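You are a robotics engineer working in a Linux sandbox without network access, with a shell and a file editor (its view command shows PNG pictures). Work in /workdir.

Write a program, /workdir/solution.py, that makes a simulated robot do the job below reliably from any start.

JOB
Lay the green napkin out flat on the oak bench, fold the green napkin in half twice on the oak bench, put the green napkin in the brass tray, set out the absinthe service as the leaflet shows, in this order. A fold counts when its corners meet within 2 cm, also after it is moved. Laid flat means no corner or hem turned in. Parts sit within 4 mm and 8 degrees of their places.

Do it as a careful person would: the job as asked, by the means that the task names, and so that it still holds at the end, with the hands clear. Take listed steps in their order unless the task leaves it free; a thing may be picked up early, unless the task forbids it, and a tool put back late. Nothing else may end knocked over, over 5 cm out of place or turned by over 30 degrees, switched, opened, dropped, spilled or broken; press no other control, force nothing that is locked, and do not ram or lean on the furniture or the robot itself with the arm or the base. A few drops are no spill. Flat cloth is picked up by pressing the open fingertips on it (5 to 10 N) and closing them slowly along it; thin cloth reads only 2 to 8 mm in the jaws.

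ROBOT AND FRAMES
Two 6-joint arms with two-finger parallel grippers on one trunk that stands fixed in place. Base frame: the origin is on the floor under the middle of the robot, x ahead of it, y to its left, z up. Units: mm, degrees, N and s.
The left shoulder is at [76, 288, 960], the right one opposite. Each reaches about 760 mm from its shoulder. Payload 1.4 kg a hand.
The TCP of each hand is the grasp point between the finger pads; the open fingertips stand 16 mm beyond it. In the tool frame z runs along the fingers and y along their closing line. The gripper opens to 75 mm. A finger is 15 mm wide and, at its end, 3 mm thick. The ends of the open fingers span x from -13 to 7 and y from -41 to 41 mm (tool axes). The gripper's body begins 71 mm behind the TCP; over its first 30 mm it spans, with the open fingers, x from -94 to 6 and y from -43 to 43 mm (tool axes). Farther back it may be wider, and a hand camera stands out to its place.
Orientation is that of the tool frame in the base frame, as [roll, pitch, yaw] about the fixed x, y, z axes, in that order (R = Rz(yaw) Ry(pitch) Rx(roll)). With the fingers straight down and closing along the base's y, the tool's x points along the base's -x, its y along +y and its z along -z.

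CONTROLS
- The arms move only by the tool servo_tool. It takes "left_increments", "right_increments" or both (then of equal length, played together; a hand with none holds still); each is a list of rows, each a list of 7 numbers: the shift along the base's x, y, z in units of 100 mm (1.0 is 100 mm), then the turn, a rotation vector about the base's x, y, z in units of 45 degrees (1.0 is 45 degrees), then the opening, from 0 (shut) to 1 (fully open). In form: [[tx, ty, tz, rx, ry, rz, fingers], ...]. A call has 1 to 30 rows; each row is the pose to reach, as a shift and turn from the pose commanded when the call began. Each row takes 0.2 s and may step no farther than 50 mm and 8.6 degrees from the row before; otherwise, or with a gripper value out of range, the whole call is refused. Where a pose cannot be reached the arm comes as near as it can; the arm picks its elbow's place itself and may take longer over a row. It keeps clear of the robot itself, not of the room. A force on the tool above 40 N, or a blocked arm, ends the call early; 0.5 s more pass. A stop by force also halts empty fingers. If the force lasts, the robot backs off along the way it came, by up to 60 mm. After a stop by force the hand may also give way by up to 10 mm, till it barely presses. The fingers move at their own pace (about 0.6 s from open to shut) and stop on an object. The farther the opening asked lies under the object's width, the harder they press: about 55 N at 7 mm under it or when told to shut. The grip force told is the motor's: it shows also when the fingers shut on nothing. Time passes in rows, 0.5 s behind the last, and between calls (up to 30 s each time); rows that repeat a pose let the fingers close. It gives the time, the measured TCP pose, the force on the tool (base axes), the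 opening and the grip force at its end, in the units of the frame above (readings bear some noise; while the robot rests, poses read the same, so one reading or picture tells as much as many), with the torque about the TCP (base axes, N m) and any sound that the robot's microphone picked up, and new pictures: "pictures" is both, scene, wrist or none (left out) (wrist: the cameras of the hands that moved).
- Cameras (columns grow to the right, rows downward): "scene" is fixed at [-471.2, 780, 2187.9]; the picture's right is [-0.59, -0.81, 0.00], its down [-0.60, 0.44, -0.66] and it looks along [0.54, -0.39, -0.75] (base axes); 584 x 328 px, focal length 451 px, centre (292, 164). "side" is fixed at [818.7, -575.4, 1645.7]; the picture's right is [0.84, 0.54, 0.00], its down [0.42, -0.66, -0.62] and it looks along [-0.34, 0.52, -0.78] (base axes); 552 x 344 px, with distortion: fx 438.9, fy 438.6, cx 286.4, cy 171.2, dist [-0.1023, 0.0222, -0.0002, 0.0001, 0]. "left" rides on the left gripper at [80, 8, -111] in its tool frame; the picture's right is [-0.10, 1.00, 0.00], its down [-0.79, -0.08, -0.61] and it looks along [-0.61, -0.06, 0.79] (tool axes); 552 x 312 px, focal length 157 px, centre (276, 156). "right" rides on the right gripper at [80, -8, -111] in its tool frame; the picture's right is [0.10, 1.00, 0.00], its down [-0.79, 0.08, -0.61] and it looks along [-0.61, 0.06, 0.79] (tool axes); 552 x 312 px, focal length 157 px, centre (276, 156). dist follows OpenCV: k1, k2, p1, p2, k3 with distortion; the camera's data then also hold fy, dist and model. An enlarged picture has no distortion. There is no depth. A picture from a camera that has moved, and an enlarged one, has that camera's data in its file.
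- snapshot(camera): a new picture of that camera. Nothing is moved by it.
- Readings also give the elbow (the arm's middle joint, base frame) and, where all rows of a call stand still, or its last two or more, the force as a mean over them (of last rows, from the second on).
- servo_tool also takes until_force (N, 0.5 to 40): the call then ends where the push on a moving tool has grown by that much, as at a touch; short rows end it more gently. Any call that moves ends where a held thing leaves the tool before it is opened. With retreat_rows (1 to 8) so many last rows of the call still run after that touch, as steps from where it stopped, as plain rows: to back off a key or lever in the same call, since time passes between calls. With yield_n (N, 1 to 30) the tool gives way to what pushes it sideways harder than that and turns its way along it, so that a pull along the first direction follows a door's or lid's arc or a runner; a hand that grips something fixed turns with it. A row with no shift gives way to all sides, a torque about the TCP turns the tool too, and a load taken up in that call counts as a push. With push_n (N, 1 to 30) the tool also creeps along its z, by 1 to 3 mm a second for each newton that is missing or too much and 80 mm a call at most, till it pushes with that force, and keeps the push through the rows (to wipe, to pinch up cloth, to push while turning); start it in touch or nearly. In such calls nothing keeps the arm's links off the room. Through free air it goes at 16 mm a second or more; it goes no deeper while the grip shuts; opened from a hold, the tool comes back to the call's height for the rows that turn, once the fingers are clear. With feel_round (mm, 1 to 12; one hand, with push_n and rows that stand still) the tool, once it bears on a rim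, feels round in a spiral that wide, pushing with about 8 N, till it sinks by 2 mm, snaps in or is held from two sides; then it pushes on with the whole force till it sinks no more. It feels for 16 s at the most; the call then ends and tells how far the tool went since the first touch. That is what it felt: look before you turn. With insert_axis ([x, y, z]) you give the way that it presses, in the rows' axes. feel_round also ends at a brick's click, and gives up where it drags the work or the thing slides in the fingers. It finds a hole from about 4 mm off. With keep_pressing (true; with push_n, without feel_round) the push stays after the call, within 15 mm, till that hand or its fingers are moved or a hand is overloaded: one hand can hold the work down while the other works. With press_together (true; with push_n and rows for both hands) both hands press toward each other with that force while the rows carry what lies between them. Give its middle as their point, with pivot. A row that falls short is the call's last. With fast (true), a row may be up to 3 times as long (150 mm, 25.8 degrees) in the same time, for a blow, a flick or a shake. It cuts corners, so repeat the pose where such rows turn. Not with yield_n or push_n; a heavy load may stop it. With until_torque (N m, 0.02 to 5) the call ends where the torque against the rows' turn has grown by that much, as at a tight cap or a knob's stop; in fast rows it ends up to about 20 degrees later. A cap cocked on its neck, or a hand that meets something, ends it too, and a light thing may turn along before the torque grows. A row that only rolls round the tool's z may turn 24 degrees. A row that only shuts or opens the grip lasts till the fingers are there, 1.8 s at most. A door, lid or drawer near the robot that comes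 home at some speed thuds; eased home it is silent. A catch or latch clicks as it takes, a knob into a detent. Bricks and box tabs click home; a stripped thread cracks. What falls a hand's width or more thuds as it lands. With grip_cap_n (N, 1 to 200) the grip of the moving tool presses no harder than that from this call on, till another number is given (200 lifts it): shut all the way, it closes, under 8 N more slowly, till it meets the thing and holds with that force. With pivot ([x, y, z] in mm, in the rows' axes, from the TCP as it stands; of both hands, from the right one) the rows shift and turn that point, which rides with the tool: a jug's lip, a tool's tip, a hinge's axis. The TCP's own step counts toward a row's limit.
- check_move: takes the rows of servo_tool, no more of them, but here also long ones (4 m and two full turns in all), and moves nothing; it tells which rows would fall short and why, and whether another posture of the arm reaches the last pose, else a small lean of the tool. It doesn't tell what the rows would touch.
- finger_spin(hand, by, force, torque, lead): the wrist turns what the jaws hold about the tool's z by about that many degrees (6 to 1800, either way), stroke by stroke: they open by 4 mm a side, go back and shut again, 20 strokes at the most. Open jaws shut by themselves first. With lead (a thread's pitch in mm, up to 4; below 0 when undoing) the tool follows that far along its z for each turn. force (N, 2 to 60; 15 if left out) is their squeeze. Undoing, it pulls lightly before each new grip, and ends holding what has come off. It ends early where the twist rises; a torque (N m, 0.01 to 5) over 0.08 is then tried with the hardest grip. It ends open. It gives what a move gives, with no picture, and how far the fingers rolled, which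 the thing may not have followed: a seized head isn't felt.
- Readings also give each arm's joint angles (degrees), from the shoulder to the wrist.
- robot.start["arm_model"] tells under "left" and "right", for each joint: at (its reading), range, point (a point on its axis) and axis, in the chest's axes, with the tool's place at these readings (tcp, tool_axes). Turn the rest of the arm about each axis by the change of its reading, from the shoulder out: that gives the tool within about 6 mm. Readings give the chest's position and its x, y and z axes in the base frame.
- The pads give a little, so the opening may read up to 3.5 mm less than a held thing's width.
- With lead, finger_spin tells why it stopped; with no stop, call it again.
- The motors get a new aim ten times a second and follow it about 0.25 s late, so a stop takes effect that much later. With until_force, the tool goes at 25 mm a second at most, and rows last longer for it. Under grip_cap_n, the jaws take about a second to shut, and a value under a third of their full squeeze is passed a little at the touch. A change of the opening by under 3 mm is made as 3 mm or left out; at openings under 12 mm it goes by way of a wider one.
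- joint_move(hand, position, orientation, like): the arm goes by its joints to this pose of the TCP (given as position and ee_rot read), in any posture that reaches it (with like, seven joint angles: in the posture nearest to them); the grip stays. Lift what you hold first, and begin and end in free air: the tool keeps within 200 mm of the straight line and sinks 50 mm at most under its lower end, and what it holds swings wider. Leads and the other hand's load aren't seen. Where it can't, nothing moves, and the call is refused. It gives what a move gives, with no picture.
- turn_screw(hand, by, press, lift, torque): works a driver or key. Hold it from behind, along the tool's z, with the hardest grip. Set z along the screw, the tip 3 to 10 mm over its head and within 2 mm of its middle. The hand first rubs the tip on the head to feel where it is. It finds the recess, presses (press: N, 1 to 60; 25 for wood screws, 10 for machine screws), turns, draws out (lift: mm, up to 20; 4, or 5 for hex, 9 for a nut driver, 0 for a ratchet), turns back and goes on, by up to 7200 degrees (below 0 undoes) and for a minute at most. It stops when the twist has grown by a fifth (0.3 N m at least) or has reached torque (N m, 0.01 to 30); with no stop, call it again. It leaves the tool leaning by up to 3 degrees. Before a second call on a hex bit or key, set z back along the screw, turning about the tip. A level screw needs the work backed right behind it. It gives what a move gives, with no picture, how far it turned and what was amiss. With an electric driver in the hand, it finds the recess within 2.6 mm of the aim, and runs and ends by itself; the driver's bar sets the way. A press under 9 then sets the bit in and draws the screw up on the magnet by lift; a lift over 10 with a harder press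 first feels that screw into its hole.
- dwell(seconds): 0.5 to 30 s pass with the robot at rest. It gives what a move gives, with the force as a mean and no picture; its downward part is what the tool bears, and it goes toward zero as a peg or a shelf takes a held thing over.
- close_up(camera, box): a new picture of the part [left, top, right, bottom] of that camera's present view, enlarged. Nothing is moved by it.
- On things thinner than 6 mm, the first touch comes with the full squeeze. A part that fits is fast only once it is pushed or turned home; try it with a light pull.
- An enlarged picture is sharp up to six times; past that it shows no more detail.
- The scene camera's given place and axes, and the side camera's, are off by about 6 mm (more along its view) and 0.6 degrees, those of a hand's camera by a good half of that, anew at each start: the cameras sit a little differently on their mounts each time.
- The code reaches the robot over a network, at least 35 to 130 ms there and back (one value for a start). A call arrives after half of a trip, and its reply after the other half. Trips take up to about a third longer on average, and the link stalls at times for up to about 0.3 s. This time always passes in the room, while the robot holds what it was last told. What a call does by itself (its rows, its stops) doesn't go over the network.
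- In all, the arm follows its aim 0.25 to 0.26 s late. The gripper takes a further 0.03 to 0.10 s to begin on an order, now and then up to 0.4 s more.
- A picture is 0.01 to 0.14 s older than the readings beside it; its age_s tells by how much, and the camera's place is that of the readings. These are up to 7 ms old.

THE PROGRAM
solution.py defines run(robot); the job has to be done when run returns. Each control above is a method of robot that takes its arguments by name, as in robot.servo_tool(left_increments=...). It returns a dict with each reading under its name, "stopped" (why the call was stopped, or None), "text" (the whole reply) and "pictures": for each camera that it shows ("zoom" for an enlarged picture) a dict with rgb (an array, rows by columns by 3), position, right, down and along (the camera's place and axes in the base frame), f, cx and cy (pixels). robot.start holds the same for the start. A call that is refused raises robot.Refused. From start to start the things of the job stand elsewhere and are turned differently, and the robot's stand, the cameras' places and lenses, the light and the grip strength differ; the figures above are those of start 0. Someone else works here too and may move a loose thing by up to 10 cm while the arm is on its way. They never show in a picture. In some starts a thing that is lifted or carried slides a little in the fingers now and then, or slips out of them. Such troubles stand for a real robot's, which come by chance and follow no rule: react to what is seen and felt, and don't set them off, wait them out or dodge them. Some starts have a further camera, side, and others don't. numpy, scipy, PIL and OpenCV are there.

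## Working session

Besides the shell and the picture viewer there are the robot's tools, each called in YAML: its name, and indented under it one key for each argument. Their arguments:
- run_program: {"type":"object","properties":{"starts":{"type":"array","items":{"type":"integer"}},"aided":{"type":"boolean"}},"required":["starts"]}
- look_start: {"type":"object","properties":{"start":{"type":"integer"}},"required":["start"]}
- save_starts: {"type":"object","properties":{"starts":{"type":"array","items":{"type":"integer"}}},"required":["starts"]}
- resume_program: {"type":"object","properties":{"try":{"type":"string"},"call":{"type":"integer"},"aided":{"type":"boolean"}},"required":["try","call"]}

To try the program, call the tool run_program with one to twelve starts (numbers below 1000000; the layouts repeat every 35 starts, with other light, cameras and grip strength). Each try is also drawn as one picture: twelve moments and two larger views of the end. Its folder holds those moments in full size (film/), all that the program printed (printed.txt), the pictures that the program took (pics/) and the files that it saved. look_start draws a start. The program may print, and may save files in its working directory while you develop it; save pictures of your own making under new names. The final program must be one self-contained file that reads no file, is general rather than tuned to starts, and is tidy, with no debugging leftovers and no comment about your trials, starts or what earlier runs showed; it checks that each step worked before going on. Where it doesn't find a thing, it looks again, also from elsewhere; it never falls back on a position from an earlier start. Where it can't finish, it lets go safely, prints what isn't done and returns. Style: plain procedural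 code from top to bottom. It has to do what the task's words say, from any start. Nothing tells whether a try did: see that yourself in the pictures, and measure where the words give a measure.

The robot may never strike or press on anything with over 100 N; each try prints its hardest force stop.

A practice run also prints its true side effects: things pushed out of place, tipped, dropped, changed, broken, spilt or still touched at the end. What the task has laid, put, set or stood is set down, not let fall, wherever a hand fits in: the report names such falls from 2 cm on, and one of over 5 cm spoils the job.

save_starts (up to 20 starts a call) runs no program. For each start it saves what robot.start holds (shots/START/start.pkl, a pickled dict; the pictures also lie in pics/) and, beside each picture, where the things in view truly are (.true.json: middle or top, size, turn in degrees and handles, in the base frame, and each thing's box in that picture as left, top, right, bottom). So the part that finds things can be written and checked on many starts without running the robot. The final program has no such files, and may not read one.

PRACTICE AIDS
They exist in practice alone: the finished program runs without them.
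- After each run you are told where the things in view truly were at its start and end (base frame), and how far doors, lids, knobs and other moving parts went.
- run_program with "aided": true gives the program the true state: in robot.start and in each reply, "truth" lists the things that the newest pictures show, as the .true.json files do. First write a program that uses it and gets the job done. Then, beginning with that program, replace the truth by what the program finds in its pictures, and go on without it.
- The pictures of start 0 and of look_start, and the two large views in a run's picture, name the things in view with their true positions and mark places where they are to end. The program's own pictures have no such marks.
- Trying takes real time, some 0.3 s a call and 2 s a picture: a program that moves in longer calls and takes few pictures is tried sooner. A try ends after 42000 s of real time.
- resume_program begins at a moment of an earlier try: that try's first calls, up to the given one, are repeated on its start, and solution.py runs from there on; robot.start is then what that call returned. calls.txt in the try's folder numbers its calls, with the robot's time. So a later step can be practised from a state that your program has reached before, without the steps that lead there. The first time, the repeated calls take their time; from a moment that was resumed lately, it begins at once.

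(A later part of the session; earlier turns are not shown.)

```bash
cd /workdir/dev; cat src/15_plan.py src/20_cam.py
```

```text
# ---------------------------------------------------------------- finding ways

def strain(hand, place, axes, alone=False):
    """What it costs to hold this pose: nothing in an easy posture with room all round."""
    poses = {hand: (place, axes)} if alone else {hand: (place, axes), other_hand(hand): ARM[other_hand(hand)]["aim"]}
    return 3 * max(0, 54 - joints(hand, place, axes)[2]) + 20 * max(0, 5 - leeway(hand, place, axes)) + 4 * max(0, 5 - clearance(poses))


def resting(hand):
    """A pose out of the other arm's way."""
    return np.array([330.0, 330 * SIDE[hand], 1010]), pointing(0, 14)


def reaching(hand, place, yaw):
    """Downward tool axes that close across `yaw` as far as the wrist turns, leant out just enough for an easy posture."""
    out = heading(place - SHOULDER[hand])
    for lean in range(0, 85, 2):
        axes = pointing(out + np.clip(wrap(yaw - out), -108, 108), lean, out)
        q = joints(hand, place, axes)
        if q[2] > 55 + max(0, 20 - lean) / 2 and q[3] < 80:
            break
    return axes


def easiest(wishes, start):
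    """Poses at the wished places, turned away from the wished axes only as far as reach and room demand, and their cost."""
    def poses(spins):
        return {hand: (place, turn(spin) @ axes) for (hand, (place, axes)), spin in zip(wishes.items(), spins.reshape(-1, 3))}

    def faults(spins):
        both = {**{hand: ARM[hand]["aim"] for hand in SIDE}, **poses(spins)}
        q = np.array([joints(hand, *both[hand]) - ARM[hand]["offset"] for hand in wishes])
        tight = np.maximum(0, np.maximum(RANGE[:, 0] + [6, 6, 34, 6, 6, 6] - q, q - RANGE[:, 1] + 6))
        return np.r_[(spins.reshape(-1, 3) / [14, 14, 7]).ravel(), tight.ravel(), max(0, 16 - clearance(both)) / 1.5]

    first = np.concatenate([turn_of(start[hand][1] @ axes.T) for hand, (_, axes) in wishes.items()])
    fit = least_squares(faults, first + 0.01, x_scale=10, ftol=0.002, max_nfev=25)
    return poses(fit.x), fit.cost


def yaw_of(hand, pose=None):
    q = joints(hand, *(pose or ARM[hand]["aim"]))
    return -SIDE[hand] * (q[0] - q[5])


def raised(hand, pose, height):
    place = at_height(pose[0], max(height, pose[0][2]))
    return place, pose[1] if strain(hand, place, pose[1], alone=True) == 0 else reaching(hand, place, yaw_of(hand, pose))


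def arc(hand, start, end, shares):
    """Poses on the joint-wise way between two poses, the tool kept as high as the lower of them."""
    first, last = joints(hand, *start), joints(hand, *end)
    places, axes = forward(hand, first + np.outer(shares, last - first))
    places[:, 2] = np.maximum(places[:, 2], min(start[0][2], end[0][2]))
    return list(zip(places, axes))


def swing(goals, grip=None, **options):
    """Takes the hands together, joint-wise, to their poses."""
    count = 1
    for hand, goal in goals.items():
        places, axes = map(np.array, zip(*arc(hand, ARM[hand]["aim"], goal, np.linspace(0, 1, 9))))
        count = max(count, 1 + int(8 * max(length(np.diff(places, axis=0)).max() / 42,
                                           length(turn_of(axes[1:] @ axes[:-1].transpose(0, 2, 1))).max() / 7.6)))
    return follow({hand: arc(hand, ARM[hand]["aim"], goal, np.arange(1, count + 1) / count) for hand, goal in goals.items()}, grip, **options)


def room_on_way(legs):
    """The least clearance on a row of swings."""
    poses, room = {hand: ARM[hand]["aim"] for hand in SIDE}, np.inf
    for leg in legs:
        ways = [arc(hand, poses[hand], leg.get(hand, poses[hand]), np.linspace(0.08, 1, 12)) for hand in SIDE]
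        room = min(room, *(clearance(dict(zip(SIDE, pair))) for pair in zip(*ways)))
        poses.update(leg)
    return room


def travel(goals, grip=None):
    """Takes the hands to their poses by the first of some ways that keeps clear of everything."""
    now = {hand: ARM[hand]["aim"] for hand in SIDE}
    enough = min(15, clearance(now) - 2, clearance({**now, **goals}) - 2)
    up, over = ({hand: raised(hand, poses[hand], 950) for hand in goals} for poses in (now, goals))
    ways = [[goals], [up, goals], [over, goals], [up, over, goals]]
    for hand in goals:
        ways += [[up, {hand: resting(hand)}, over, goals], [up, {hand: over[hand]}, over, goals]]
    ways.append([up, {hand: resting(hand) for hand in goals}, over, goals])
    best = None
    for legs in ways:
        room = room_on_way(legs)
        if best is None or room > best[0]:
            best = room, legs
        if room >= enough:
            break
    print('   travel', len(best[1]), round(best[0])) if len(best[1]) > 1 or best[0] < 0 else None
    for leg in best[1]:
        reply = swing(leg, grip)
    return reply


def glide(poses, step=35, **options):
    """Takes the hands together along straight lines to their poses."""
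    count = max(len(line(ARM[hand]["aim"], pose, step)) for hand, pose in poses.items())
    return follow({hand: line(ARM[hand]["aim"], pose, step, count) for hand, pose in poses.items()}, **options)


def shift(ways, step=35, **options):
    return glide({hand: (ARM[hand]["aim"][0] + way, ARM[hand]["aim"][1]) for hand, way in ways.items()}, step, **options)


def raise_by(hands, height, step=35, **options):
    return shift({hand: height * Z for hand in hands}, step, **options)


def viewpoint(hand, target, bearing, slant, distance, alone=False):
    """The easiest pose from which a hand's camera sees the target from that side, clear of its fingers, and its cost."""
    ray = -(np.sin(np.radians(slant)) * along(bearing) + np.cos(np.radians(slant)) * Z)
    base = turn(slant * along(bearing + 90)) @ pointing()
    best = None
    for roll in range(0, 360, 20):
        for ahead in (0, 10):
            axes = turn(roll * ray) @ base @ turn(ahead * Y)
            pose = target - distance * ray - axes @ ARM[hand]["mount"][0], axes
            cost = strain(hand, *pose, alone) + length(joints(hand, *pose) - joints(hand, *ARM[hand]["aim"])) / 30
            if best is None or cost < best[1]:
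                best = pose, cost
    return best


def stand_back(*hands, grip=FULL_OPENING):
    travel({hand: resting(hand) for hand in hands}, grip)


def inspect(hand, points, count=3, slant=25, distance=300, first=None):
    """Enlarged pictures of these points from sides that lie as far apart as the arm can reach."""
    target = (np.min(points, axis=0) + np.max(points, axis=0)) / 2
    home = heading(SHOULDER[hand] - target) if first is None else first
    options = {side: viewpoint(hand, target, home + side, slant, distance) for side in range(-100, 101, 25)}
    limit = max(30, sorted(cost for _, cost in options.values())[count - 1])
    sides = [side for side, (_, cost) in options.items() if cost <= limit]
    views = []
    for k in np.linspace(0, len(sides) - 1, count).round().astype(int) if count > 1 else [np.argmin(np.abs(sides))]:
        travel({hand: options[sides[k]][0]}, FULL_OPENING)
        views.append(look(hand, points))
    return views


def square_round(middle, half):
    return np.array([at_height(middle, BENCH) + (x, y, 0) for x in (-half, half) for y in (-half, half)])
# ---------------------------------------------------------------- cameras

def camera_axes(picture):
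    return turn(turn_of(np.stack([picture["right"], picture["down"], picture["along"]], 1)))


def camera_pose(hand, q, mount_error):
    place, axes = forward(hand, q)
    shift, spin = ARM[hand]["mount"]
    return place + (axes @ (shift + mount_error[..., :3])[..., None])[..., 0], axes @ turn(mount_error[..., 3:]) @ spin


def view_of(hand, picture):
    """A picture of a hand's camera, taken at rest, with its true pose."""
    arm, other = ARM[hand], other_hand(hand)
    return update_view(dict(hand=hand, q=true_joints(hand) - arm["offset"], play=np.zeros(6), rgb=picture["rgb"], f=picture["f"],
                            opening=arm["opening"], centre=np.array([picture["cx"], picture["cy"]]) - 0.5, other=balls(other, *tool(other))))


def look(hand, points=None):
    """A picture from a hand, enlarged to just show these points if some are given."""
    robot = JOB["robot"]
    if points is None:
        return view_of(hand, robot.snapshot(camera=hand)["pictures"][hand])
    f, size = ARM[hand]["lens"]
    place, axes = camera_pose(hand, true_joints(hand), ARM[hand]["mount_error"])
    pixels = project(dict(place=place, axes=axes, f=f, centre=size / 2), points)
    half = np.clip(np.ptp(pixels, axis=0) / 2, size / 12, size / 2)
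    middle = np.clip((pixels.min(0) + pixels.max(0)) / 2, half, size - half)
    return view_of(hand, robot.close_up(camera=hand, box=[*(middle - half).tolist(), *(middle + half).tolist()])["pictures"]["zoom"])


def project(view, points):
    local = (np.asarray(points, float) - view["place"]) @ view["axes"]
    return view["centre"] + view["f"] * local[..., :2] / np.maximum(local[..., 2:], 1.0)


def rays(view, pixels):
    flat = (np.asarray(pixels, float) - view["centre"]) / view["f"]
    return unit(np.concatenate([flat, np.ones_like(flat[..., :1])], -1)) @ view["axes"].T


def on_level(view, pixels, z):
    """Where the rays of these pixels meet the level z."""
    ray = rays(view, pixels)
    return view["place"] + ray * (z - view["place"][2]) / np.minimum(ray[..., 2:], -1e-3)


def sample(image, pixels, outside=0):
    """The image's values at pixel places, of any shape."""
    flat = np.clip(pixels, -10, 4000).reshape(-1, 2).astype(np.float32)
    padded = np.concatenate([flat, np.zeros((-len(flat) % 512, 2), np.float32)]).reshape(-1, 512, 2)
    values = cv2.remap(image, padded, None, cv2.INTER_LINEAR, borderValue=(outside,) * 4)
    return values.reshape(-1, *image.shape[2:])[:len(flat)].reshape(*pixels.shape[:-1], *image.shape[2:])


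def hidden(view):
    """The mask of the pixels that the camera's own gripper or the other arm covers."""
    place, axes = view["tool"]
    mask = np.zeros(view["rgb"].shape[:2], np.uint8)
    half = view["opening"] / 2
    solids = [[(x, y, z) for x in (-96, 8) for y in (-50, 50) for z in (-60, -112)],
              [(x, y, z) for x in (-80, -8) for y in (-36, 36) for z in (-100, -160)]]
    for side in (-1, 1):
        solids.append([(x, side * (half + y), z) for xs, ys, z in (((-16, 10), (-3, 6), 19), ((-90, 8), (-3, 30), -55), ((-90, 8), (-3, 30), -72))
                       for x in xs for y in ys])
    for solid in solids:
        pixels = np.clip(project(view, place + np.array(solid, float) @ axes.T), -3000, 3000)
        cv2.fillConvexPoly(mask, cv2.convexHull(pixels.round().astype(np.int32)), 1)
    for ball in view.get("other", []):
        ray = ball[:3] - view["place"]
        if ray @ view["axes"][:, 2] > ball[3]:
            rim = ball[:3] + 1.1 * ball[3] * unit(np.cross(ray, along(np.arange(0, 360, 30)) @ view["axes"].T))
            cv2.fillConvexPoly(mask, np.clip(project(view, rim), -3000, 3000).round().astype(np.int32), 1)
    return mask > 0


# ---------------------------------------------------------------- calibration

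CALIBRATION_POSES = [(12, 24, 78, 78, 60, 31), (10, 2, 105, 62, 58, 25), (-7, -7, 97, 81, 58, -30), (10, 24, 87, 45, 60, -95),
                     (-9, -7, 83, 80, 60, -110), (28, -34, 108, 63, 89, -99), (42, -13, 132, 52, 118, -98), (30, 24, 82, 76, 115, -60),
                     (38, 3, 101, 60, 120, 29), (28, 40, 62, 70, 115, 45), (-15, 35, 70, 80, 60, 108), (9, -9, 125, 40, 70, 72)]


def level_grid(low, high, cell, z):
    """Points of a level, indexed [x, y]."""
    x, y = np.meshgrid(np.arange(low[0], high[0], cell), np.arange(low[1], high[1], cell), indexing="ij")
    return np.stack([x, y, np.full_like(x, z)], -1)


def seen(view, points):
    """Which of these points lie in the picture, and not behind the hand."""
    if "clear" not in view:
        view["clear"] = (~hidden(view)).astype(np.uint8) * 255
    return (sample(view["clear"], project(view, points)) > 250) & ((points - view["place"]) @ view["axes"][:, 2] > 10)


def blur(image, sigma, weight=None):
    if weight is None:
        return cv2.GaussianBlur(image.astype(np.float32), (0, 0), sigma)
    total = np.maximum(blur(weight, sigma), 1e-4)
    if image.ndim == 3:
        weight, total = weight[..., None], total[..., None]
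    return blur(image * weight, sigma) / total


def grain(view, grid):
    """The bench as seen from straight above with only its fine pattern left, and where that holds."""
    colour = sample(view["rgb"].astype(np.float32), project(view, grid))
    valid = seen(view, grid) & (length(grid - view["place"]) < 2.6 * (view["place"][2] - BENCH))
    light = np.log(colour.sum(2) + 30)
    fine = blur(light, 0.9, valid) - blur(light, 6, valid)
    return fine / np.sqrt(blur(fine ** 2, 8, valid) + 0.006 ** 2) * valid, ndimage.binary_erosion(valid, iterations=5)


def match_features(views, grid):
    """Points that two views share, found from far off: the views' numbers and the points in each."""
    sift, found, pairs = cv2.SIFT_create(nfeatures=1500, contrastThreshold=0.03, edgeThreshold=20), [], []
    for view in views:
        fine, valid = grain(view, grid)
        image = np.clip(128 + 45 * fine, 0, 255).astype(np.uint8)
        points = list({point.pt: point for point in sift.detect(image, valid.astype(np.uint8)) if point.size > 3}.values())
        for point in points:
            point.angle = 0
        points, marks = sift.compute(image, points)
        found.append((sample(grid.astype(np.float32), np.array([point.pt for point in points])), np.sqrt(marks / marks.sum(1, keepdims=True)))
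                     if len(points) > 1 else None)
    for i, j in zip(*np.triu_indices(len(views), 1)):
        if found[i] is None or found[j] is None:
            continue
        likeness = found[i][1] @ found[j][1].T * (cdist(found[i][0], found[j][0]) < 110)
        best = likeness.argmax(1)
        second, top = np.partition(likeness, -2, axis=1)[:, -2:].T
        good = (1 - top < 0.7 * (1 - second)) & (top > 0.85) & (likeness.argmax(0)[best] == np.arange(len(best)))
        one, other = found[i][0][good], found[j][0][best[good]]
        if len(one) >= 10:
            _, agree = cv2.estimateAffine2D(one[:, :2].copy(), other[:, :2].copy(), ransacReprojThreshold=5)
            if agree is not None and agree.sum() >= 8:
                pairs += [(i, j, *a, *b) for a, b in zip(one[agree[:, 0] > 0], other[agree[:, 0] > 0])]
    return np.array(pairs).reshape(-1, 8)


def pose_equations(views, points, sightings, noise, relief):
    """The normal equations for small shifts and turns of the views, and how the points follow their solution.

    A sighting is a point's number, a view's number, the place at which it was seen and a 2 x 2 weight.
    Most points lie within `relief` of the bench.
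    """
    point, shot, seen_at, weights = sightings
    place = np.array([view["place"] for view in views])[shot]

    def misses(change):
        ray, start = (seen_at - place) @ turn(change[3:]).T, place + change[:3]
        return np.einsum("nij,nj->ni", weights, (start + ray / ray[:, 2:] * (points[point, 2:] - start[:, 2:]) - points[point])[:, :2])

    miss, share = misses(np.zeros(6)), min(0.6, 60 / len(point) ** 0.5)
    trust = share * noise / (noise ** 2 + (miss ** 2).sum(1))[:, None, None]
    by_view = np.stack([(misses(change) - miss) / 0.01 for change in 0.01 * np.eye(6)] + [miss], 2) * trust
    slant = (seen_at - place)[:, :2] / (seen_at - place)[:, 2:]
    by_point = weights @ np.concatenate([np.tile(-np.eye(2), (len(point), 1, 1)), slant[:, :, None]], 2) * trust
    own, mixed = np.tile(1e-6 * np.eye(3), (len(points), 1, 1)), by_point.transpose(0, 2, 1) @ by_view
    np.add.at(own, point, by_point.transpose(0, 2, 1) @ by_point)
    shared, normal = np.zeros((len(points), 3, 6 * len(views) + 1)), np.zeros((6 * len(views) + 1,) * 2)
    for k in range(len(views)):
        columns, mine = np.r_[6 * k:6 * k + 6, -1], shot == k
        normal[np.ix_(columns, columns)] += np.einsum("nij,nik->jk", by_view[mine], by_view[mine])
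        shared[np.ix_(point[mine], range(3), columns)] += mixed[mine]
    height = points[:, 2] - BENCH
    pull = (share * relief / (relief ** 2 + height ** 2)) ** 2
    own[:, 2, 2] += pull
    shared[:, 2, -1] += pull * height
    following = np.linalg.inv(own) @ shared
    return (normal - shared.reshape(-1, len(normal)).T @ following.reshape(-1, len(normal)))[:-1], following, length(miss)


def fit_arms(views, points, sight, noise, relief):
    """One step of fitting joint offsets, camera mounts and the points to the sightings. Returns their misses."""
    normal, following, misses = pose_equations(views, points, sight, noise, relief)
    effect = np.zeros((6 * len(views), 24 + 6 * len(views)))
    for k, view in enumerate(views):
        arm, first = ARM[view["hand"]], 12 * list(SIDE).index(view["hand"])
        places, axes = camera_pose(view["hand"], view["q"] + view["play"] + arm["offset"] + 0.01 * np.eye(12, 6),
                                   arm["mount_error"] + 0.01 * np.eye(12, 6, -6))
        slope = np.c_[places - view["place"], turn_of(axes @ view["axes"].T)].T / 0.01
        effect[6 * k:6 * k + 6, np.r_[first:first + 12, 24 + 6 * k:30 + 6 * k]] = np.c_[slope, slope[:, :6]]
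    x = np.concatenate([np.r_[ARM[hand]["offset"], ARM[hand]["mount_error"]] for hand in SIDE] + [view["play"] for view in views])
    spread = np.r_[np.tile([1.0] * 3 + [2.0] * 3 + [3.0] * 3 + [0.25] * 3, 2), [0.05] * 6 * len(views)]
    step = -np.linalg.solve(effect.T @ normal[:, :-1] @ effect + np.diag(spread ** -2), effect.T @ normal[:, -1] + x / spread ** 2)
    points -= np.clip(following @ np.r_[effect @ step, 1], -4 * noise, 4 * noise)
    parts = (x + step).reshape(-1, 6)
    for k, hand in enumerate(SIDE):
        ARM[hand]["offset"], ARM[hand]["mount_error"] = parts[2 * k:2 * k + 2]
    for view, view["play"] in zip(views, parts[4:]):
        update_view(view)
    return misses


def match_patches(views, points, cell, size=17):
    """Sightings of the level patches round these points: where each view shows the pattern that they have in common."""
    square = level_grid([-cell * (size - 1) / 2] * 2, [cell * size / 2] * 2, cell, 0)
    patches, valid = np.zeros((len(views), len(points), size, size), np.float32), np.zeros((len(views), len(points)), bool)
    for k, view in enumerate(views):
        near = length(points - view["place"]) < 2.3 * (view["place"][2] - BENCH)
        valid[k] = near & seen(view, points[:, None, None] + 1.3 * square[::size // 2, ::size // 2]).all((1, 2))
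        light, coarse = np.log(view["rgb"].sum(2) + 30.0), cell * view["f"] / (view["place"][2] - BENCH)
        fine = blur(light, 0.5 * coarse) - blur(light, 3.5 * coarse, view["clear"] / 255)
        if valid[k].any():
            patches[k, valid[k]] = sample(fine, project(view, points[valid[k], None, None] + square))
    patches -= patches.mean((2, 3), keepdims=True)
    patches /= patches.std((2, 3), keepdims=True) + 0.002
    common = patches.sum(0) / np.maximum(valid.sum(0), 1)[:, None, None]
    shot, point = np.nonzero(valid & (valid.sum(0) > 3))
    own, others = patches[shot, point], common[point] + (common[point] - patches[shot, point]) / (valid.sum(0)[point, None, None] - 1)
    own_slope, slope = (np.stack(np.gradient(part, cell, axis=(1, 2)), 1).reshape(len(point), 2, -1) for part in (own, others))
    strength, axes = np.linalg.eigh((lambda m: m + m.transpose(0, 2, 1))(own_slope @ slope.transpose(0, 2, 1)) / 2 / size ** 2)
    strength, change = np.maximum(strength, 1e-6), (common[point] - own).reshape(len(point), -1)
    shift = np.einsum("nij,nj->ni", axes, np.einsum("nji,njk,nk->ni", axes, slope, change) / size ** 2 / (strength + 0.002 / cell ** 2))
    left_over = (change - np.einsum("ni,nik->nk", shift, slope)).var(1)
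    good = (left_over < 0.45) & (length(shift) < 2.5 * cell)
    weights = np.sqrt(strength / (strength + (0.1 * left_over[:, None] + 0.01) / cell ** 2))[:, :, None] * axes.transpose(0, 2, 1)
    return point[good], shot[good], (points[point] + np.c_[shift, 0 * point])[good], weights[good]


def fit_calibration(views):
    """Returns the share of the sightings of the bench that agree within a millimetre."""
    grid = level_grid((130, -520), (950, 760), 2.0, BENCH)
    for noises in ([30, 20, 12, 8, 5, 3, 3], [5, 3, 2]):
        pairs = match_features(views, grid)
        pairs = pairs[::1 + len(pairs) // 3000]
        if len(pairs) < 40:
            return 0
        points, shots = (pairs[:, 2:5] + pairs[:, 5:]) / 2, pairs[:, :2].T.ravel().astype(int)
        pixels = np.array([project(views[k], point) for k, point in zip(shots, np.r_[pairs[:, 2:5], pairs[:, 5:]])])
        for noise in noises:
            seen_at = np.zeros((len(shots), 3))
            for k, view in enumerate(views):
                seen_at[shots == k] = on_level(view, pixels[shots == k], BENCH)
            fit_arms(views, points, (np.tile(np.arange(len(pairs)), 2), shots, seen_at, np.tile(np.eye(2), (len(shots), 1, 1))), noise, 20)
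    points = grid[::15, ::15].reshape(-1, 3).copy()
    for cell in (4, 4, 3, 3, 2, 2, 2, 1.5, 1.5, 1.5):
        misses = fit_arms(views, points, match_patches(views, points, cell), cell / 3, cell / 2)
    return (misses < 1).mean()


def update_view(view):
    """Gives a view the pose that the present calibration tells."""
    arm = ARM[view["hand"]]
    q = view["q"] + view["play"] + arm["offset"]
    view["tool"], (view["place"], view["axes"]) = forward(view["hand"], q), camera_pose(view["hand"], q, arm["mount_error"])
    return view


def calibrate():
    """Looks round with both hands and finds how their true poses differ from the readings."""
    views = []
    for right, left in zip(CALIBRATION_POSES, np.roll(CALIBRATION_POSES, -6, axis=0)):
        swing({"right": forward("right", right), "left": forward("left", left)}, grip=FULL_OPENING)
        views += [look(hand) for hand in SIDE]
    fit = fit_calibration(views)
    for hand in SIDE:
        ARM[hand]["aim"] = tool(hand)
    return views, fit
```

```bash
cd /workdir/dev; cat src/25_see_cloth.py src/30_cloth.py src/35_fold.py; cat devlog.py mk.sh
```

```text
# ---------------------------------------------------------------- seeing cloth

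NAPKIN = 370.0


def greenness(view):
    colour = blur(view["rgb"], 0.7) + 6
    return np.log(colour[..., 1] / colour[..., 0])


def signed_distance(mask):
    inside, outside = (cv2.distanceTransform(part.astype(np.uint8), cv2.DIST_L2, 5) for part in (mask, ~mask))
    return np.where(mask, inside - 0.5, 0.5 - outside)


def outline(views, low=(150, -260), high=(800, 560)):
    """The napkin's outline on the bench, a point to a millimetre, counter-clockwise, and how far the views disagree there.

    Where an edge lies flat they agree; where it is not seen twice the disagreement counts as large.
    """
    grid = level_grid(low, high, 1.0, BENCH + 1)
    green = np.array([ndimage.binary_fill_holes(sample(greenness(view), project(view, grid)) > JOB["bench hue"] + 0.33) for view in views])
    visible = np.array([seen(view, grid) for view in views])
    mask = ndimage.binary_opening((green | ~visible).all(0) & visible.any(0), iterations=2)
    contours, _ = cv2.findContours(mask.astype(np.uint8), cv2.RETR_EXTERNAL, cv2.CHAIN_APPROX_NONE)
    if not contours or max(map(cv2.contourArea, contours)) < 1500:
        return None
    cells = max(contours, key=cv2.contourArea)[:, 0, ::-1]
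    cells = cells[::-1] if cv2.contourArea(cells.astype(np.int32), True) < 0 else cells
    points = ndimage.gaussian_filter1d(grid[tuple(cells.T)], 1.5, axis=0, mode="wrap")
    beyond = np.array([signed_distance(g | ~v)[tuple(cells.T)] for g, v in zip(green, visible)])
    counts = np.array([signed_distance(v)[tuple(cells.T)] for v in visible]) > beyond + 2
    gaps = np.where(counts.sum(0) > 1, np.where(counts, beyond, 0).max(0), 30)
    way = np.r_[0, np.cumsum(length(np.diff(points, axis=0)))]
    table = np.stack([np.interp(np.arange(way[-1]), way, column) for column in np.c_[points, gaps].T], 1)
    return table[:, :3], table[:, 3]


def area(points):
    return cv2.contourArea(points[:, :2].astype(np.float32))


def fit_line(points):
    """The middle of these points, their direction from first to last, and how far they stray from that line."""
    middle = points.mean(0)
    way = np.linalg.svd(points - middle, full_matrices=False)[2][0]
    return middle, way * np.sign(way @ (points[-1] - points[0])), np.cross(way, points - middle)[:, 2].std()


def crossing(one, other):
    (a, u), (b, v) = one[:2], other[:2]
    return a + u * np.cross(b - a, v)[2] / np.cross(u, v)[2]


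def flat_corners(shape):
    """The right-angled corners of an outline, the flattest first.

    Each has its tip, the heading of its bisector, the lengths for which its hems run straight and flat, and a fault that is small for a true corner.
    """
    points, gaps = shape
    count = len(points)
    before, after = unit(points - np.roll(points, 25, 0)), unit(np.roll(points, -25, 0) - points)
    bend = np.degrees(np.arctan2(np.cross(before, after)[:, 2], (before * after).sum(1)))
    corners = []
    for k in np.nonzero((bend > 45) & (bend == ndimage.maximum_filter1d(bend, 51, mode="wrap")))[0]:
        sides = [(k + way * np.arange(min(300, count // 2))) % count for way in (1, -1)]
        lines = [fit_line(points[side[10:60]]) for side in sides]
        angle = np.degrees(np.arccos(lines[0][1] @ lines[1][1]))
        if not 50 < angle < 130:
            continue
        tip = crossing(*lines)
        runs = [np.argmax(np.r_[(abs(np.cross(line[1], points[side] - line[0])[:, 2]) > 4 + 0.08 * np.arange(len(side)))[20:] | (gaps[side] > 12)[20:], True]) + 20
                for side, line in zip(sides, lines)]
        raised = [np.median(gaps[side[:60]]) for side in sides]
        fault = abs(angle - 90) / 8 + max(raised) / 2.5 + (lines[0][2] + lines[1][2]) / 2 + length(points[k] - tip) / 8 + max(0, 80 - min(runs)) / 20
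        corners.append(dict(tip=tip, inward=heading(lines[0][1] + lines[1][1]), runs=runs, fault=fault, angle=angle, raised=raised))
    return sorted(corners, key=lambda corner: corner["fault"])


def four_corners(shape):
    """The corners of an outline that is nearly a rectangle, counter-clockwise."""
    box = cv2.boxPoints(cv2.minAreaRect(shape[0][:, :2].astype(np.float32)))
    tips = [corner["tip"] for corner in flat_corners(shape)]
    corners = np.array([at_height(point, BENCH + 1) for point in (box if cv2.contourArea(box, True) > 0 else box[::-1])])
    return np.array([min([tip for tip in tips if length(tip - corner) < 35] or [corner], key=lambda tip: length(tip - corner)) for corner in corners])


# ---------------------------------------------------------------- handling cloth

def stances(plans):
    """Tool axes for each hand, with level fingertips, and their cost.

    A plan is the place on the bench, the headings allowed for the closing line, the best one first,
    and a place that the hand is to get to later with the turn about the upright that it will have made there.
    """
    options = {}
    for hand, (place, lines, later, spin) in plans.items():
        choices = [(touching(place, axes, 0), axes, abs(lean) / 2 + abs(wrap(line - lines[0], 180)))
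                   for line in lines for quarter in (90, -90) for lean in range(-42, 43, 6) for axes in [pointing(line + quarter, lean)]]
        costs = np.array([cost + strain(hand, *pose, alone=len(plans) > 1) + max(0, abs(yaw_of(hand, pose) + spin - heading(later - SHOULDER[hand])) - 105)
                          for *pose, cost in choices])
        best = np.argsort(costs)[:30]
        options[hand] = [choices[k][1] for k in best], costs[best], np.array([balls(hand, *choices[k][:2]) for k in best])
    if len(options) == 1:
        return {hand: axes[0] for hand, (axes, _, _) in options.items()}, min(costs)
    (one, one_cost, a), (other, other_cost, b) = options.values()
    a, b = a[:, None, :, None], b[None, :, None]
    room = (length(a[..., :3] - b[..., :3]) - a[..., 3] - b[..., 3]).min((2, 3))
    costs = one_cost[:, None] + other_cost + 3 * np.maximum(0, 15 - room)
    i, j = np.unravel_index(costs.argmin(), costs.shape)
    return dict(zip(options, (one[i], other[j]))), costs[i, j]


def touching(place, axes, opening):
    """The tool's place at which its fingertips, their middle over `place`, meet the bench."""
    tips = np.array([[x, y, 16] for x in (-9, 5) for y in (-opening / 2, opening / 2)]) @ axes.T
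    return at_height(place - tips[tips[:, 2] < tips[:, 2].min() + 4].mean(0) * [1, 1, 0], BENCH - tips[:, 2].min())


def set_down(poses, force):
    """Lowers the fingertips from over these poses onto the bench, anew where they land aside, and presses them on it."""
    aims, astray = {hand: place for hand, (place, _) in poses.items()}, list(poses)
    for _ in range(3):
        glide({hand: (aims[hand] + 15 * Z, poses[hand][1]) for hand in astray}, free=False)
        raise_by(astray, -12, 5, free=False)
        misses = {hand: (tool(hand)[0] - poses[hand][0]) * [1, 1, 0] for hand in astray}
        print('   land', misses)
        astray = [hand for hand, miss in misses.items() if abs(miss @ poses[hand][1][:, 1]) > 1.2]
        if not astray:
            break
        for hand in astray:
            aims[hand] = aims[hand] - 0.7 * misses[hand]
    raise_by(poses, -3, push=-force * Z, free=False)


def work_fingers(ways, opening):
    """Slowly opens or shuts the pressed fingers, while each hand goes its way along the bench. The last 13 mm go in one step."""
    goals = {hand: (ARM[hand]["aim"][0] + way, ARM[hand]["aim"][1]) for hand, way in ways.items()}
    for _ in range(3):
        count = 1 + int(max(abs(ARM[hand]["opening"] - opening) for hand in ways) / 5)
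        paths = {hand: [joints(hand, *pose) for pose in line(ARM[hand]["aim"], goals[hand], 35, count)] for hand in ways}
        grips = {hand: np.linspace(ARM[hand]["grip"], opening, count + 1)[1:] for hand in ways}
        reply = send({hand: orders_for(hand, path) for hand, path in paths.items()},
                     {hand: np.where(grip < 13, 13 * (opening > 0), grip) for hand, grip in grips.items()})
        if not reply["stopped"]:
            break
    for hand in ways:
        ARM[hand]["aim"] = goals[hand]


def pinch(grips, width=50, force=2.5):
    """Pinches up the cloth with one hand or both and lifts it a little.

    A grip is the place between the open fingertips, the tool's axes, and the way that the hand goes while it shuts.
    """
    poses = {hand: (touching(place, axes, width), axes) for hand, (place, axes, _) in grips.items()}
    travel({hand: (place + 100 * Z, axes) for hand, (place, axes) in poses.items()}, grip=width)
    for extra in (0, 2):
        set_down(poses, force + extra)
        work_fingers({hand: grips[hand][2] for hand in poses}, 0)
        raise_by(poses, 2, push=0 * Z, free=False)
        raise_by(poses, 10, free=False)
        for hand in poses: show(hand, 'up')
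        poses = {hand: pose for hand, pose in poses.items() if not holds(hand)}
        if not poses:
            break
        set_fingers(list(poses), width)
    raise_by(grips, 20, free=False)
    return not poses


def span():
    return length(tool("left")[0] - tool("right")[0])


def holds(hand):
    return 0.5 < ARM[hand]["opening"] < 20 and JOB["reply"][hand + "_gripper_force"] > 20


def course(start, stops):
    """The hands' poses on the way through stops, each giving every hand a place and the axes wished for, and the highest cost on it."""
    wished, poses, worst = start, [start], 0
    for stop in stops:
        count = max(1 + int(max(length(stop[hand][0] - wished[hand][0]) / 80, length(turn_of(stop[hand][1] @ wished[hand][1].T)) / 30)) for hand in stop)
        for wishes in zip(*(line(wished[hand], stop[hand], 0, count) for hand in stop)):
            found, cost = easiest(dict(zip(stop, wishes)), poses[-1])
            poses, worst = poses + [found], max(worst, cost)
        wished = stop
    return poses, worst


def carry(stops, step=30):
    """Takes the hands together through stops, each giving every hand a place and the axes wished for."""
    poses, cost = course({hand: ARM[hand]["aim"] for hand in stops[0]}, stops)
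    print('   carry cost', round(cost, 1))
    paths = {hand: [] for hand in stops[0]}
    for start, end in zip(poses, poses[1:]):
        count = max(len(line(start[hand], end[hand], step)) for hand in paths)
        for hand in paths:
            paths[hand] += line(start[hand], end[hand], step, count)
    return follow(paths, free=False)


def facing(hand, way):
    """Upright axes at which the finger on the side of the cloth's body stands towards this heading, as far as the wrist turns."""
    return pointing(np.clip(yaw_of(hand) + wrap(way - 90 * ARM[hand]["inner"] - yaw_of(hand)), -120, 120))


def pair(x, z, apart, way=90):
    """A stop for both hands side by side over the lane, the cloth's body turned so far from straight ahead towards the other hand."""
    return {hand: (np.array([x, JOB["lane"] + side * apart / 2, z]), facing(hand, -side * way)) for hand, side in SIDE.items()}


def stretch(x, z, apart, most=500):
    """Draws the hands apart till the cloth is taut between them. Returns its length there."""
    for apart in np.arange(apart + 25, most + 25, 25):
        carry([pair(x, z, apart, 70)])
        print('   stretch', round(apart), round(span()), ARM['left']['opening'], ARM['right']['opening'])
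        if apart - span() > 10:
            break
    return span()


def take_corners(corners, along_hem=None):
    """Pinches the cloth a little inside flat corners, so that their tips are not creased. Tells whether all are held."""
    spots, plans = {}, {}
    for hand, corner in corners.items():
        if along_hem:
            inward = corner["inward"] + 45 * np.sign(wrap(-90 * SIDE[hand] - corner["inward"]))
            spots[hand] = corner["tip"] + 46 * along(inward) + 17 * along(2 * corner["inward"] - inward), inward
        else:
            spots[hand] = corner["tip"] + 44 * along(corner["inward"]), corner["inward"]
        place, inward = spots[hand]
        plans[hand] = place, inward + np.array([0, -10, 10]), np.array([400, JOB["lane"] + 150 * SIDE[hand], 0]), wrap(-45 * SIDE[hand] - inward)
    axes, cost = stances(plans)
    print('   take', round(cost), *[desc(h, at_height(spots[h][0], 751), axes[h]) for h in axes])
    for hand, (place, inward) in spots.items():
        ARM[hand]["inner"] = np.sign(axes[hand][:, 1] @ along(inward))
    return pinch({hand: (place, axes[hand], 0 * Z) for hand, (place, _) in spots.items()})


def let_go(places, width=66):
    """Sets the held cloth down at these places and strokes the pinched ridges out flat with the opening fingers."""
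    inward = {hand: heading(ARM[hand]["inner"] * ARM[hand]["aim"][1][:, 1]) for hand in places}
    poses = {}
    for hand, place in places.items():
        options = [pointing(inward[hand] - 90 * ARM[hand]["inner"] + spin, lean) for spin in (0, -15, 15, -30, 30) for lean in range(-36, 37, 6)]
        axes = min(options, key=lambda axes: strain(hand, at_height(place, BENCH + 16), axes) + length(turn_of(axes @ ARM[hand]["aim"][1].T)) / 2)
        poses[hand] = touching(place, axes, 0), axes
    glide({hand: (place + 22 * Z, axes) for hand, (place, axes) in poses.items()}, 20, free=False)
    set_down(poses, 4)
    work_fingers({hand: -ARM[hand]["inner"] * axes[:, 1] * width / 2 for hand, (_, axes) in poses.items()}, width)
    raise_by(places, 2, push=0 * Z, free=False)
    raise_by(places, 90)


def survey(middle, half=200):
    """The napkin's outline, each quarter of this square seen from two sides."""
    views = []
    for hand, side in SIDE.items():
        stand_back(other_hand(hand))
        for ahead in (-1, 1) if half > 170 else (0,):
            views += inspect(hand, square_round(middle + np.array([ahead, side, 0]) * half / 2 * abs(ahead), half * (1 - 0.35 * abs(ahead))), 2, 25, 350)
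    return outline(views)


# ---------------------------------------------------------------- folding

def crease_ends(corners, crease, inside):
    """The spots for both hands, a little inside the middles of the two edges that a crease of about this heading joins."""
    middles = (corners + np.roll(corners, 1, 0)) / 2
    first = np.argmax((middles - corners.mean(0)) @ along(crease) / length(middles - corners.mean(0)))
    way = unit(middles[first] - middles[first - 2])
    return {"left": middles[first] - inside * way, "right": middles[first - 2] + inside * way}


def plan_fold(spots, width, middle, crease, back):
    """The axes for the pinches of a fold, the stops of the hands after them, and the cost.

    The cloth is pinched at `spots`, hung up, and laid with its middle at `middle`, its crease along the heading `crease`
    and its free edges towards `back` (1 for the far side, -1 for the near one).
    """
    across, start = spots["left"] - spots["right"], (spots["left"] + spots["right"]) / 2
    hanging, swivel, trail = (NAPKIN - width) / 2, wrap(crease - heading(across)), back * along(crease - 90)
    end = middle - trail * (NAPKIN / 4 - width / 2)
    axes, cost = stances({hand: (spots[hand], [heading(across) + 90], end + side * length(across) / 2 * along(crease), swivel) for hand, side in SIDE.items()})
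    stops = [{hand: (at_height(place + side * length(across) / 2 * along(crease + (share - 1) * swivel), BENCH + 16 + height),
                     turn(tilt * np.cross(trail, Z)) @ turn(share * swivel * Z) @ axes[hand]) for hand, side in SIDE.items()}
             for place, height, share, tilt in [(start, hanging + 45, 0, 0), (end + 1.15 * hanging * trail, hanging + 35, 1, 0),
                                                (end + 0.9 * hanging * trail, hanging - 20, 1, 10), (end + 0.1 * hanging * trail, 20, 1, 30), (end, 12, 1, 30)]]
    return axes, stops, cost


def fold(spots, width, force, middle, crease, back):
    """Folds the cloth by lifting it on the line between these spots and laying it over. Tells whether both hands had hold of it."""
    axes, stops, cost = plan_fold(spots, width, middle, crease, back)
    print('   fold', round(cost), *[desc(h, at_height(spots[h], 751), axes[h]) for h in axes])
    if not pinch({hand: (spots[hand], axes[hand], 0 * Z) for hand in SIDE}, width, force):
        return False
    carry(stops[:2], 20); nap('hang'); mark('hang')
    carry(stops[2:], 20); nap('down'); mark('down')
    shift({hand: 6 * Z for hand in SIDE}, grip=54, free=False)
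    shift({hand: 35 * Z - 40 * back * along(crease - 90) for hand in SIDE}, 12, free=False)
    raise_by(SIDE, 80)
    return True
import pickle, time
class Logged:
    """dev only: records every call"""
    def __init__(self, robot):
        self._r = robot; self.start = robot.start; self.Refused = robot.Refused; self.log = [('start', {}, {k: v for k, v in robot.start.items() if k != 'pictures'}, {c: {a: b for a, b in p.items() if a != 'rgb'} for c, p in robot.start['pictures'].items()})]
        self.truth = {t['name']: t for t in robot.start.get('truth', [])}
        self.n = 0
    def __getattr__(self, name):
        def call(**kw):
            r = getattr(self._r, name)(**kw)
            self.n += 1
            self.truth.update({t['name']: t for t in r.get('truth', [])})
            if r.get('stopped') or 'out of reach' in r.get('text', ''):
                print('!! call', self.n, r.get('stopped'), [x for x in r['text'].split('\n') if 'out of reach' in x])
            self.log.append((name, kw, {k: v for k, v in r.items() if k != 'pictures'}, {c: {a: b for a, b in p.items() if a != 'rgb'} for c, p in r.get('pictures', {}).items()}))
            self.log[-1][2]['orders'] = {h: (a['order'], a['push'], a['aim']) for h, a in ARM.items()}
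            return r
        return call
VIEWS = []
_view_of = view_of
def view_of(hand, picture):
    v = _view_of(hand, picture); v['n'] = JOB['robot'].n; v['way'] = ARM[hand]['way']
    VIEWS.append({**{k: x for k, x in v.items() if k != 'rgb'}, 'raw': {a: b for a, b in picture.items() if a != 'rgb'}})
    return v
STATES = {}; T0 = time.time()
def mark(tag):
    import copy
    STATES[JOB['robot'].n] = (tag, copy.deepcopy(ARM), copy.deepcopy({k: v for k, v in JOB.items() if k not in ('robot', 'reply')}))
    print(f"== mark {tag} call {JOB['robot'].n} t={JOB['reply'].get('t')} real {time.time() - T0:.0f}")
def restore(robot, run, n):
    import glob
    d = pickle.load(open(glob.glob(f'/workdir/runs/{run}')[0] + '/log.pkl', 'rb'))
    tag, arm, job = d['states'][n]
    ARM.update(arm); JOB.update(job); JOB['robot'] = robot; JOB['reply'] = d['reply'][n] if n in d.get('reply', {}) else robot.start; robot.n = n
    for a in ARM.values(): a.setdefault('lens', (156.8, np.array([552, 312])))
def dump():
    pickle.dump(dict(log=JOB['robot'].log, views=VIEWS, arm=ARM, states=STATES), open('log.pkl', 'wb'))
def show(hand, tag=''):
    p, R = tool(hand); a = ARM[hand]; r = JOB['reply']
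    print(f"{tag} #{JOB['robot'].n} t={r['t']} {hand} p={p.round(1)} miss={(p - a['aim'][0]).round(1)} r={length(turn_of(R @ a['aim'][1].T)):.1f} F={r[hand + '_force']} open={r[hand + '_opening']} gf={r[hand + '_gripper_force']}")
def nap(tag='', cam='side'):
    JOB['robot'].snapshot(camera=cam); t = JOB['robot'].truth['green napkin']
    print(tag, f"#{JOB['robot'].n}", np.array(t['own_corners']).astype(int).tolist(), t['lies_open'], t['top_z'])
    return np.array(t['own_corners'])
np.set_printoptions(precision=2, suppress=True, linewidth=160)
def run(robot):
    robot = Logged(robot); JOB['robot'] = robot
    try:
        main(robot)
    finally:
        dump()
def out(h, p, lean, yaw=None):
    o = heading(np.array(p) - SHOULDER[h]); return (np.array(p, float), pointing(o if yaw is None else yaw, lean, o))
def top(h='left', box=((230, -120), (680, 260))):
    swing({h: (np.array([330, 130 * SIDE[h], 990.]), pointing(-15 * SIDE[h], -8))})
    return look(h)
def near(h, r=55):
    p, R = tool(h); return p + np.array([[x, y, 20] for x in (-r * .7, r * .7) for y in (-r, r)]) @ R.T
def mine(p):
    p = np.array(p, float); return p + np.radians(1.5) * np.cross(Z, p - [150, -70, 0])
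def park(*hs): swing({h: out(h, (300, 300 * SIDE[h], 980), 5) for h in hs})
def unpinch(hand, place, force=4, width=60):
    axes = ARM[hand]['aim'][1]
    p = touching(place, axes, 0)
    move(hand, p + 15 * Z, free=False)
    move(hand, p + 2 * Z, step=5, free=False)
    if force: move(hand, p, push=-force * Z, free=False)
    set_fingers(hand, width, rows=10)
    lift([hand])
def corners(c):
    print('   sides', length(c - np.roll(c, 1, 0)).round(), 'diag', length(c[:2] - c[2:]).round(), 'h', c[:, 2] - 736)
def desc(h, p, R): return f"{h} lean {np.degrees(np.arccos(-R[2,2])):.0f} body->{heading(-R[:,2]):.0f} cam->{heading(R[:,0]):.0f} q={joints(h,p,R).round()}"
POSTS0 = [(250, -170, 32, 834), (414, -181, 30, 856), (400, -279, 18, 824)] + [(519 + (y + 259) * -.01, y + 9, 45, 790) for y in (-185, -235, -285, -335)]

_outline = outline
def outline(views, *a, **k):
    sh = _outline(views, *a, **k); low, high, cell = (170, -180), (720, 400), 1.5
    g = level_grid(low, high, cell, BENCH + 1)
    im = sum(np.clip(sample(v['rgb'], project(v, g)) * 1.2, 0, 255) * seen(v, g)[..., None] for v in views) / np.maximum(sum(seen(v, g) * 1. for v in views), 1)[..., None]
    im = im.astype(np.uint8)[::-1, ::-1].copy(); px = lambda p: (int((high[1] - p[1]) / cell), int((high[0] - p[0]) / cell)); tag = f"#{JOB['robot'].n}"
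    if sh is not None:
        for p, gp in zip(*sh): cv2.circle(im, px(p), 0, (0, 0, 255) if gp < 3 else (0, 255, 255) if gp < 6 else (255, 255, 0) if gp < 12 else (255, 0, 0), -1)
        for c in flat_corners(sh):
            cv2.line(im, px(c['tip']), px(c['tip'] + 30 * along(c['inward'])), (255, 255, 255), 1); cv2.putText(im, f"{c['fault']:.1f}", px(c['tip']), 0, .45, (255, 255, 255), 1)
        tag += f' area {area(sh[0]) / 370 ** 2:.2f}'
    t = JOB['robot'].truth.get('green napkin')
    if t:
        for k, c in enumerate(t['own_corners']): cv2.circle(im, px(mine(c) if JOB.get('mine') else c), 3, (255, 0, 255), 1); cv2.putText(im, f"{k}:{c[2] - 736:.0f}", np.add(px(c), (5, 14)), 0, .4, (255, 0, 255), 1)
    cv2.putText(im, tag, (3, 14), 0, .45, (255, 255, 0), 1); cv2.imwrite(f"o{JOB['robot'].n:04d}.png", im[..., ::-1])
    return sh
#!/bin/bash
# dev build: src/*.py + devlog.py + main(robot) from stdin -> solution.py ; also lib.py for offline use
cd /workdir/dev; cat src/*.py > lib.py; cat lib.py devlog.py - > /workdir/solution.py; python3 -m py_compile /workdir/solution.py
```

```bash
cd /workdir/dev; cat t18.py; cat t4.py | head -40; cat m_unfold.py; cat m_tmp.py | head -60; cat common.py | head -60
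```

```text
from t4 import *
import pickle,time
d=pickle.load(open('/workdir/runs/046_start0/log.pkl','rb')); ARM.update(d['arm']); JOB.update(d['states'][146][2])
def dbg(spots,*a,verb=True):
    R,stops,c=plan_fold(spots,*a); t=time.time()
    poses,w=course({h:(touching(spots[h],R[h],0),R[h]) for h in SIDE},stops)
    if verb:
      print('cost',c,w,time.time()-t)
      for P in poses:
        print(*[f"{P[h][0].round()} lean {np.degrees(np.arccos(-P[h][1][2,2])):.0f}>{heading(-P[h][1][:,2]):.0f} yaw {yaw_of(h,P[h]):.0f} q={joints(h,*P[h]).round()[2:]} |" for h in SIDE],round(clearance(P)))
    return c,w
c=np.array([(210,291,736),(221,-80,736),(592,-53,736),(575,307,736.)])
spots={'left':(c[0]+c[3])/2-15*Y,'right':(c[1]+c[2])/2+15*Y}
if __name__=='__main__':
  mid=np.array([420,110,736.])
  dbg(spots,50,mid,138,1)
  s2={h:mid+sd*76*along(138-90) for h,sd in SIDE.items()}
  dbg(s2,70,np.array([400,60,736.]),80,1)
import sys,time
from common import *
import lib
from lib import *
np.set_printoptions(precision=2,suppress=True,linewidth=170)
def reset(L,sel):
    ARM.clear();ARM.update({h:dict(a) for h,a in L['arm'].items()})
    for a in ARM.values(): a['offset']=np.zeros(6);a['mount_error']=np.zeros(6)
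    vs=[dict(L['views'][i],play=np.zeros(6)) for i in sel]
    for v in vs: update_view(v)
    return vs
def dbg(n,m,P):
    if not VERB: return
    s=f'{n} n={len(m)} med={np.median(m):.2f} '+' '.join(str(np.r_[a["offset"],a["mount_error"][:3]]) for a in ARM.values())
    print(s)
    if P is not None and n==2: dbg.h=np.histogram(P[:,2][P[:,2]!=735],np.arange(726.5,752,1))[0]
lib.DEBUG=dbg
if __name__=='__main__':
  VERB=len(sys.argv)==2
  for n in sys.argv[1:]:
    L=load('011_start'+n);t=time.time()
    vs=reset(L,range(24));r=fit_calibration(vs)
    print(n,round(r,2),round(time.time()-t),*[np.r_[a["offset"],a["mount_error"]] for a in ARM.values()],sep='\n')
    if VERB: print(dbg.h)
def slide_tray(c, yaw, way):
    h = 'left'; u = along(yaw); p = at_height(c - 121 * u, 735 + 16 + 8)
    R, cost = stances({h: ([yaw], [(p, 0), (p + way, 0)])}); R = R[h]
    travel({h: (p + 90 * Z, R)}, 30); move(h, p, step=15); set_fingers(h, 0, rows=4); show(h, 'rim')
    move(h, p + 3 * Z, free=False); move(h, p + way + 3 * Z, step=12, free=False); show(h, 'slid'); move(h, p + way, free=False)
    set_fingers(h, 30, rows=2); raise_by([h], 100)
def main(robot):
    restore(robot, '015_start0', 37); JOB.update(posts=POSTS0, lane=125, mine=1); JOB['bench hue'] = -0.27
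    slide_tray(mine((439, 413, 735)), 88.5, np.array([-60, 70, 0.]))
    shape = survey((480, 110), 160); mark('heap')
    points = shape[0]; middle = points.mean(0)
    end = points[np.argmax((points - middle) @ along(60))]; inward = heading(middle - end); p = end + 30 * along(inward)
    R, cost = stances({'left': ([inward, inward + 20, inward - 20], [(at_height(p, 751), 0)])})
    stand_back('right'); pinch({'left': (p, R['left'], 0 * Z)}, 60, 4); ARM['left']['inner'] = np.sign(R['left'][1, 1]) * -1
    L = JOB['lane']
    carry([{'left': ((400, L + 60, 1000), None)}, {'left': ((380, L, 1210), None)}, {'left': ((380, L - 110, 1210), None)}]); nap('hung'); mark('hung')
    carry([{'left': ((380, L - 110, 1195), None)}, {'left': ((380, L + 240, 880), None)}], step=25); nap('dragged')
    found = flat_corners(outline(inspect('right', square_round((380, L - 20), 130)))); print(found[:2]); mark('dragged')
    take_corners({'right': found[0]}); nap('Q'); mark('Q')
    carry([pair(380, 1080, 300, (-20, facing('right', 90)))]); apart = stretch(380, 1080, 300); nap('taut'); mark('taut')
    carry([pair(290, 1080, apart - 15), pair(290, 1030, apart - 15), pair(550, 790, apart - 15)], step=25); nap('triangle')
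    set_fingers('left', 60, rows=3); raise_by(['left'], 90)
    found = flat_corners(outline(inspect('left', square_round((340, L), 150)))); print(found[:2]); mark('apex')
def main(robot):
    restore(robot, '050_start0', 203)
    c = four_corners(JOB['shape']); print(c)
    mid = np.array([400, 75, 736.])
    assert fold(crease_ends(c, 48, 16), 70, 3.5, mid, 80, 1)
    corners(nap('quarter')); JOB['shape'] = survey(mid, 130); mark('quarter')
import pickle,json,glob,os,numpy as np,cv2
def start(n): return pickle.load(open(f'/workdir/shots/{n}/start.pkl','rb'))
def truth(n):
    d={}
    for f in glob.glob(f'/workdir/shots/{n}/pics/*.true.json'):
        for t in json.load(open(f))['things']: d[t['name']]=t
    return d
def save(name,rgb,scale=1):
    if scale!=1: rgb=cv2.resize(rgb,None,fx=scale,fy=scale,interpolation=cv2.INTER_CUBIC)
    cv2.imwrite('/workdir/view/'+name+'.png',rgb[...,::-1] if rgb.ndim==3 else rgb)
def tile(ims,cols):
    h=max(i.shape[0] for i in ims);w=max(i.shape[1] for i in ims)
    rows=(len(ims)+cols-1)//cols
    o=np.zeros((rows*h,cols*w,3),np.uint8)
    for k,i in enumerate(ims):
        o[k//cols*h:k//cols*h+i.shape[0],k%cols*w:k%cols*w+i.shape[1]]=i
    return o
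def load_run(run):
    """log entries with pictures attached: list of (kind, reading, {cam: dict with rgb}, cmd)"""
    d=glob.glob(f'/workdir/runs/{run}*')[0]
    log=pickle.load(open(d+'/log.pkl','rb'))
    js=[(f,json.load(open(f))) for f in sorted(glob.glob(d+'/pics/*.json'))]
    used=set()
    for k,r,cs,cmd in log:
        for name,c in cs.items():
            for f,j in js:
                if f not in used and f.endswith(f'_{name}.json') and np.allclose(j['position'],c['position'],atol=.051) and abs(j['cx']-c['cx'])<.06:
                    used.add(f);c['rgb']=cv2.imread(f[:-5]+'.png')[...,::-1].copy();c['file']=os.path.basename(f)[:-5];break
    return log
def load(run):
    """new style log: returns dict(log, views (with rgb), arm, states, dir)"""
    d=glob.glob(f'/workdir/runs/{run}')[0]
    L=pickle.load(open(d+'/log.pkl','rb'));L['dir']=d
    js=[(f,json.load(open(f))) for f in sorted(glob.glob(d+'/pics/*.json')) if not os.path.basename(f).startswith('000')]
    used=set()
    for v in L['views']:
        c=v['raw']
        for f,j in js:
            if f not in used and np.allclose(j['position'],c['position'],atol=.051) and abs(j['cx']-c['cx'])<.06 and abs(j['f']-c['f'])<.06:
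                used.add(f);v['rgb']=cv2.imread(f[:-5]+'.png')[...,::-1].copy();v['file']=os.path.basename(f)[:-5];break
    return L
def plot(series,w=260,h=260,equal=False,title=''):
    """series: list of (x,y) arrays -> rgb image with unit-ish grid"""
    im=np.full((h,w,3),255,np.uint8);xs=np.concatenate([s[0] for s in series]);ys=np.concatenate([s[1] for s in series])
    x0,x1,y0,y1=xs.min(),xs.max()+1e-9,ys.min(),ys.max()+1e-9
    f=lambda x,y:(int(25+(x-x0)/(x1-x0)*(w-32)),int(h-14-(y-y0)/(y1-y0)*(h-28)))
    for lo,hi,vert in((x0,x1,1),(y0,y1,0)):
        st=10**np.floor(np.log10((hi-lo)/3));st*=[m for m in(1,2,5,10) if (hi-lo)/st/m<=9][0]
        for g in np.arange(np.ceil(lo/st),hi/st+1e-6)*st:
            a,b=(f(g,y0),f(g,y1)) if vert else (f(x0,g),f(x1,g));cv2.line(im,a,b,(215,215,215))
            cv2.putText(im,f'{g:g}',(a[0]-6,h-2) if vert else (0,a[1]+3),0,.33,(0,0,0))
    for (x,y),c in zip(series,[(200,0,0),(0,0,200),(0,140,0),(200,120,0),(150,0,150),(0,150,150)]*9):
        p=np.array([f(a,b) for a,b in zip(x,y)],np.int32);cv2.polylines(im,[p],False,c,1,cv2.LINE_AA)
        for q in p: cv2.circle(im,tuple(q),2,c,-1)
    cv2.putText(im,title,(30,11),0,.4,(0,0,0));return im
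```

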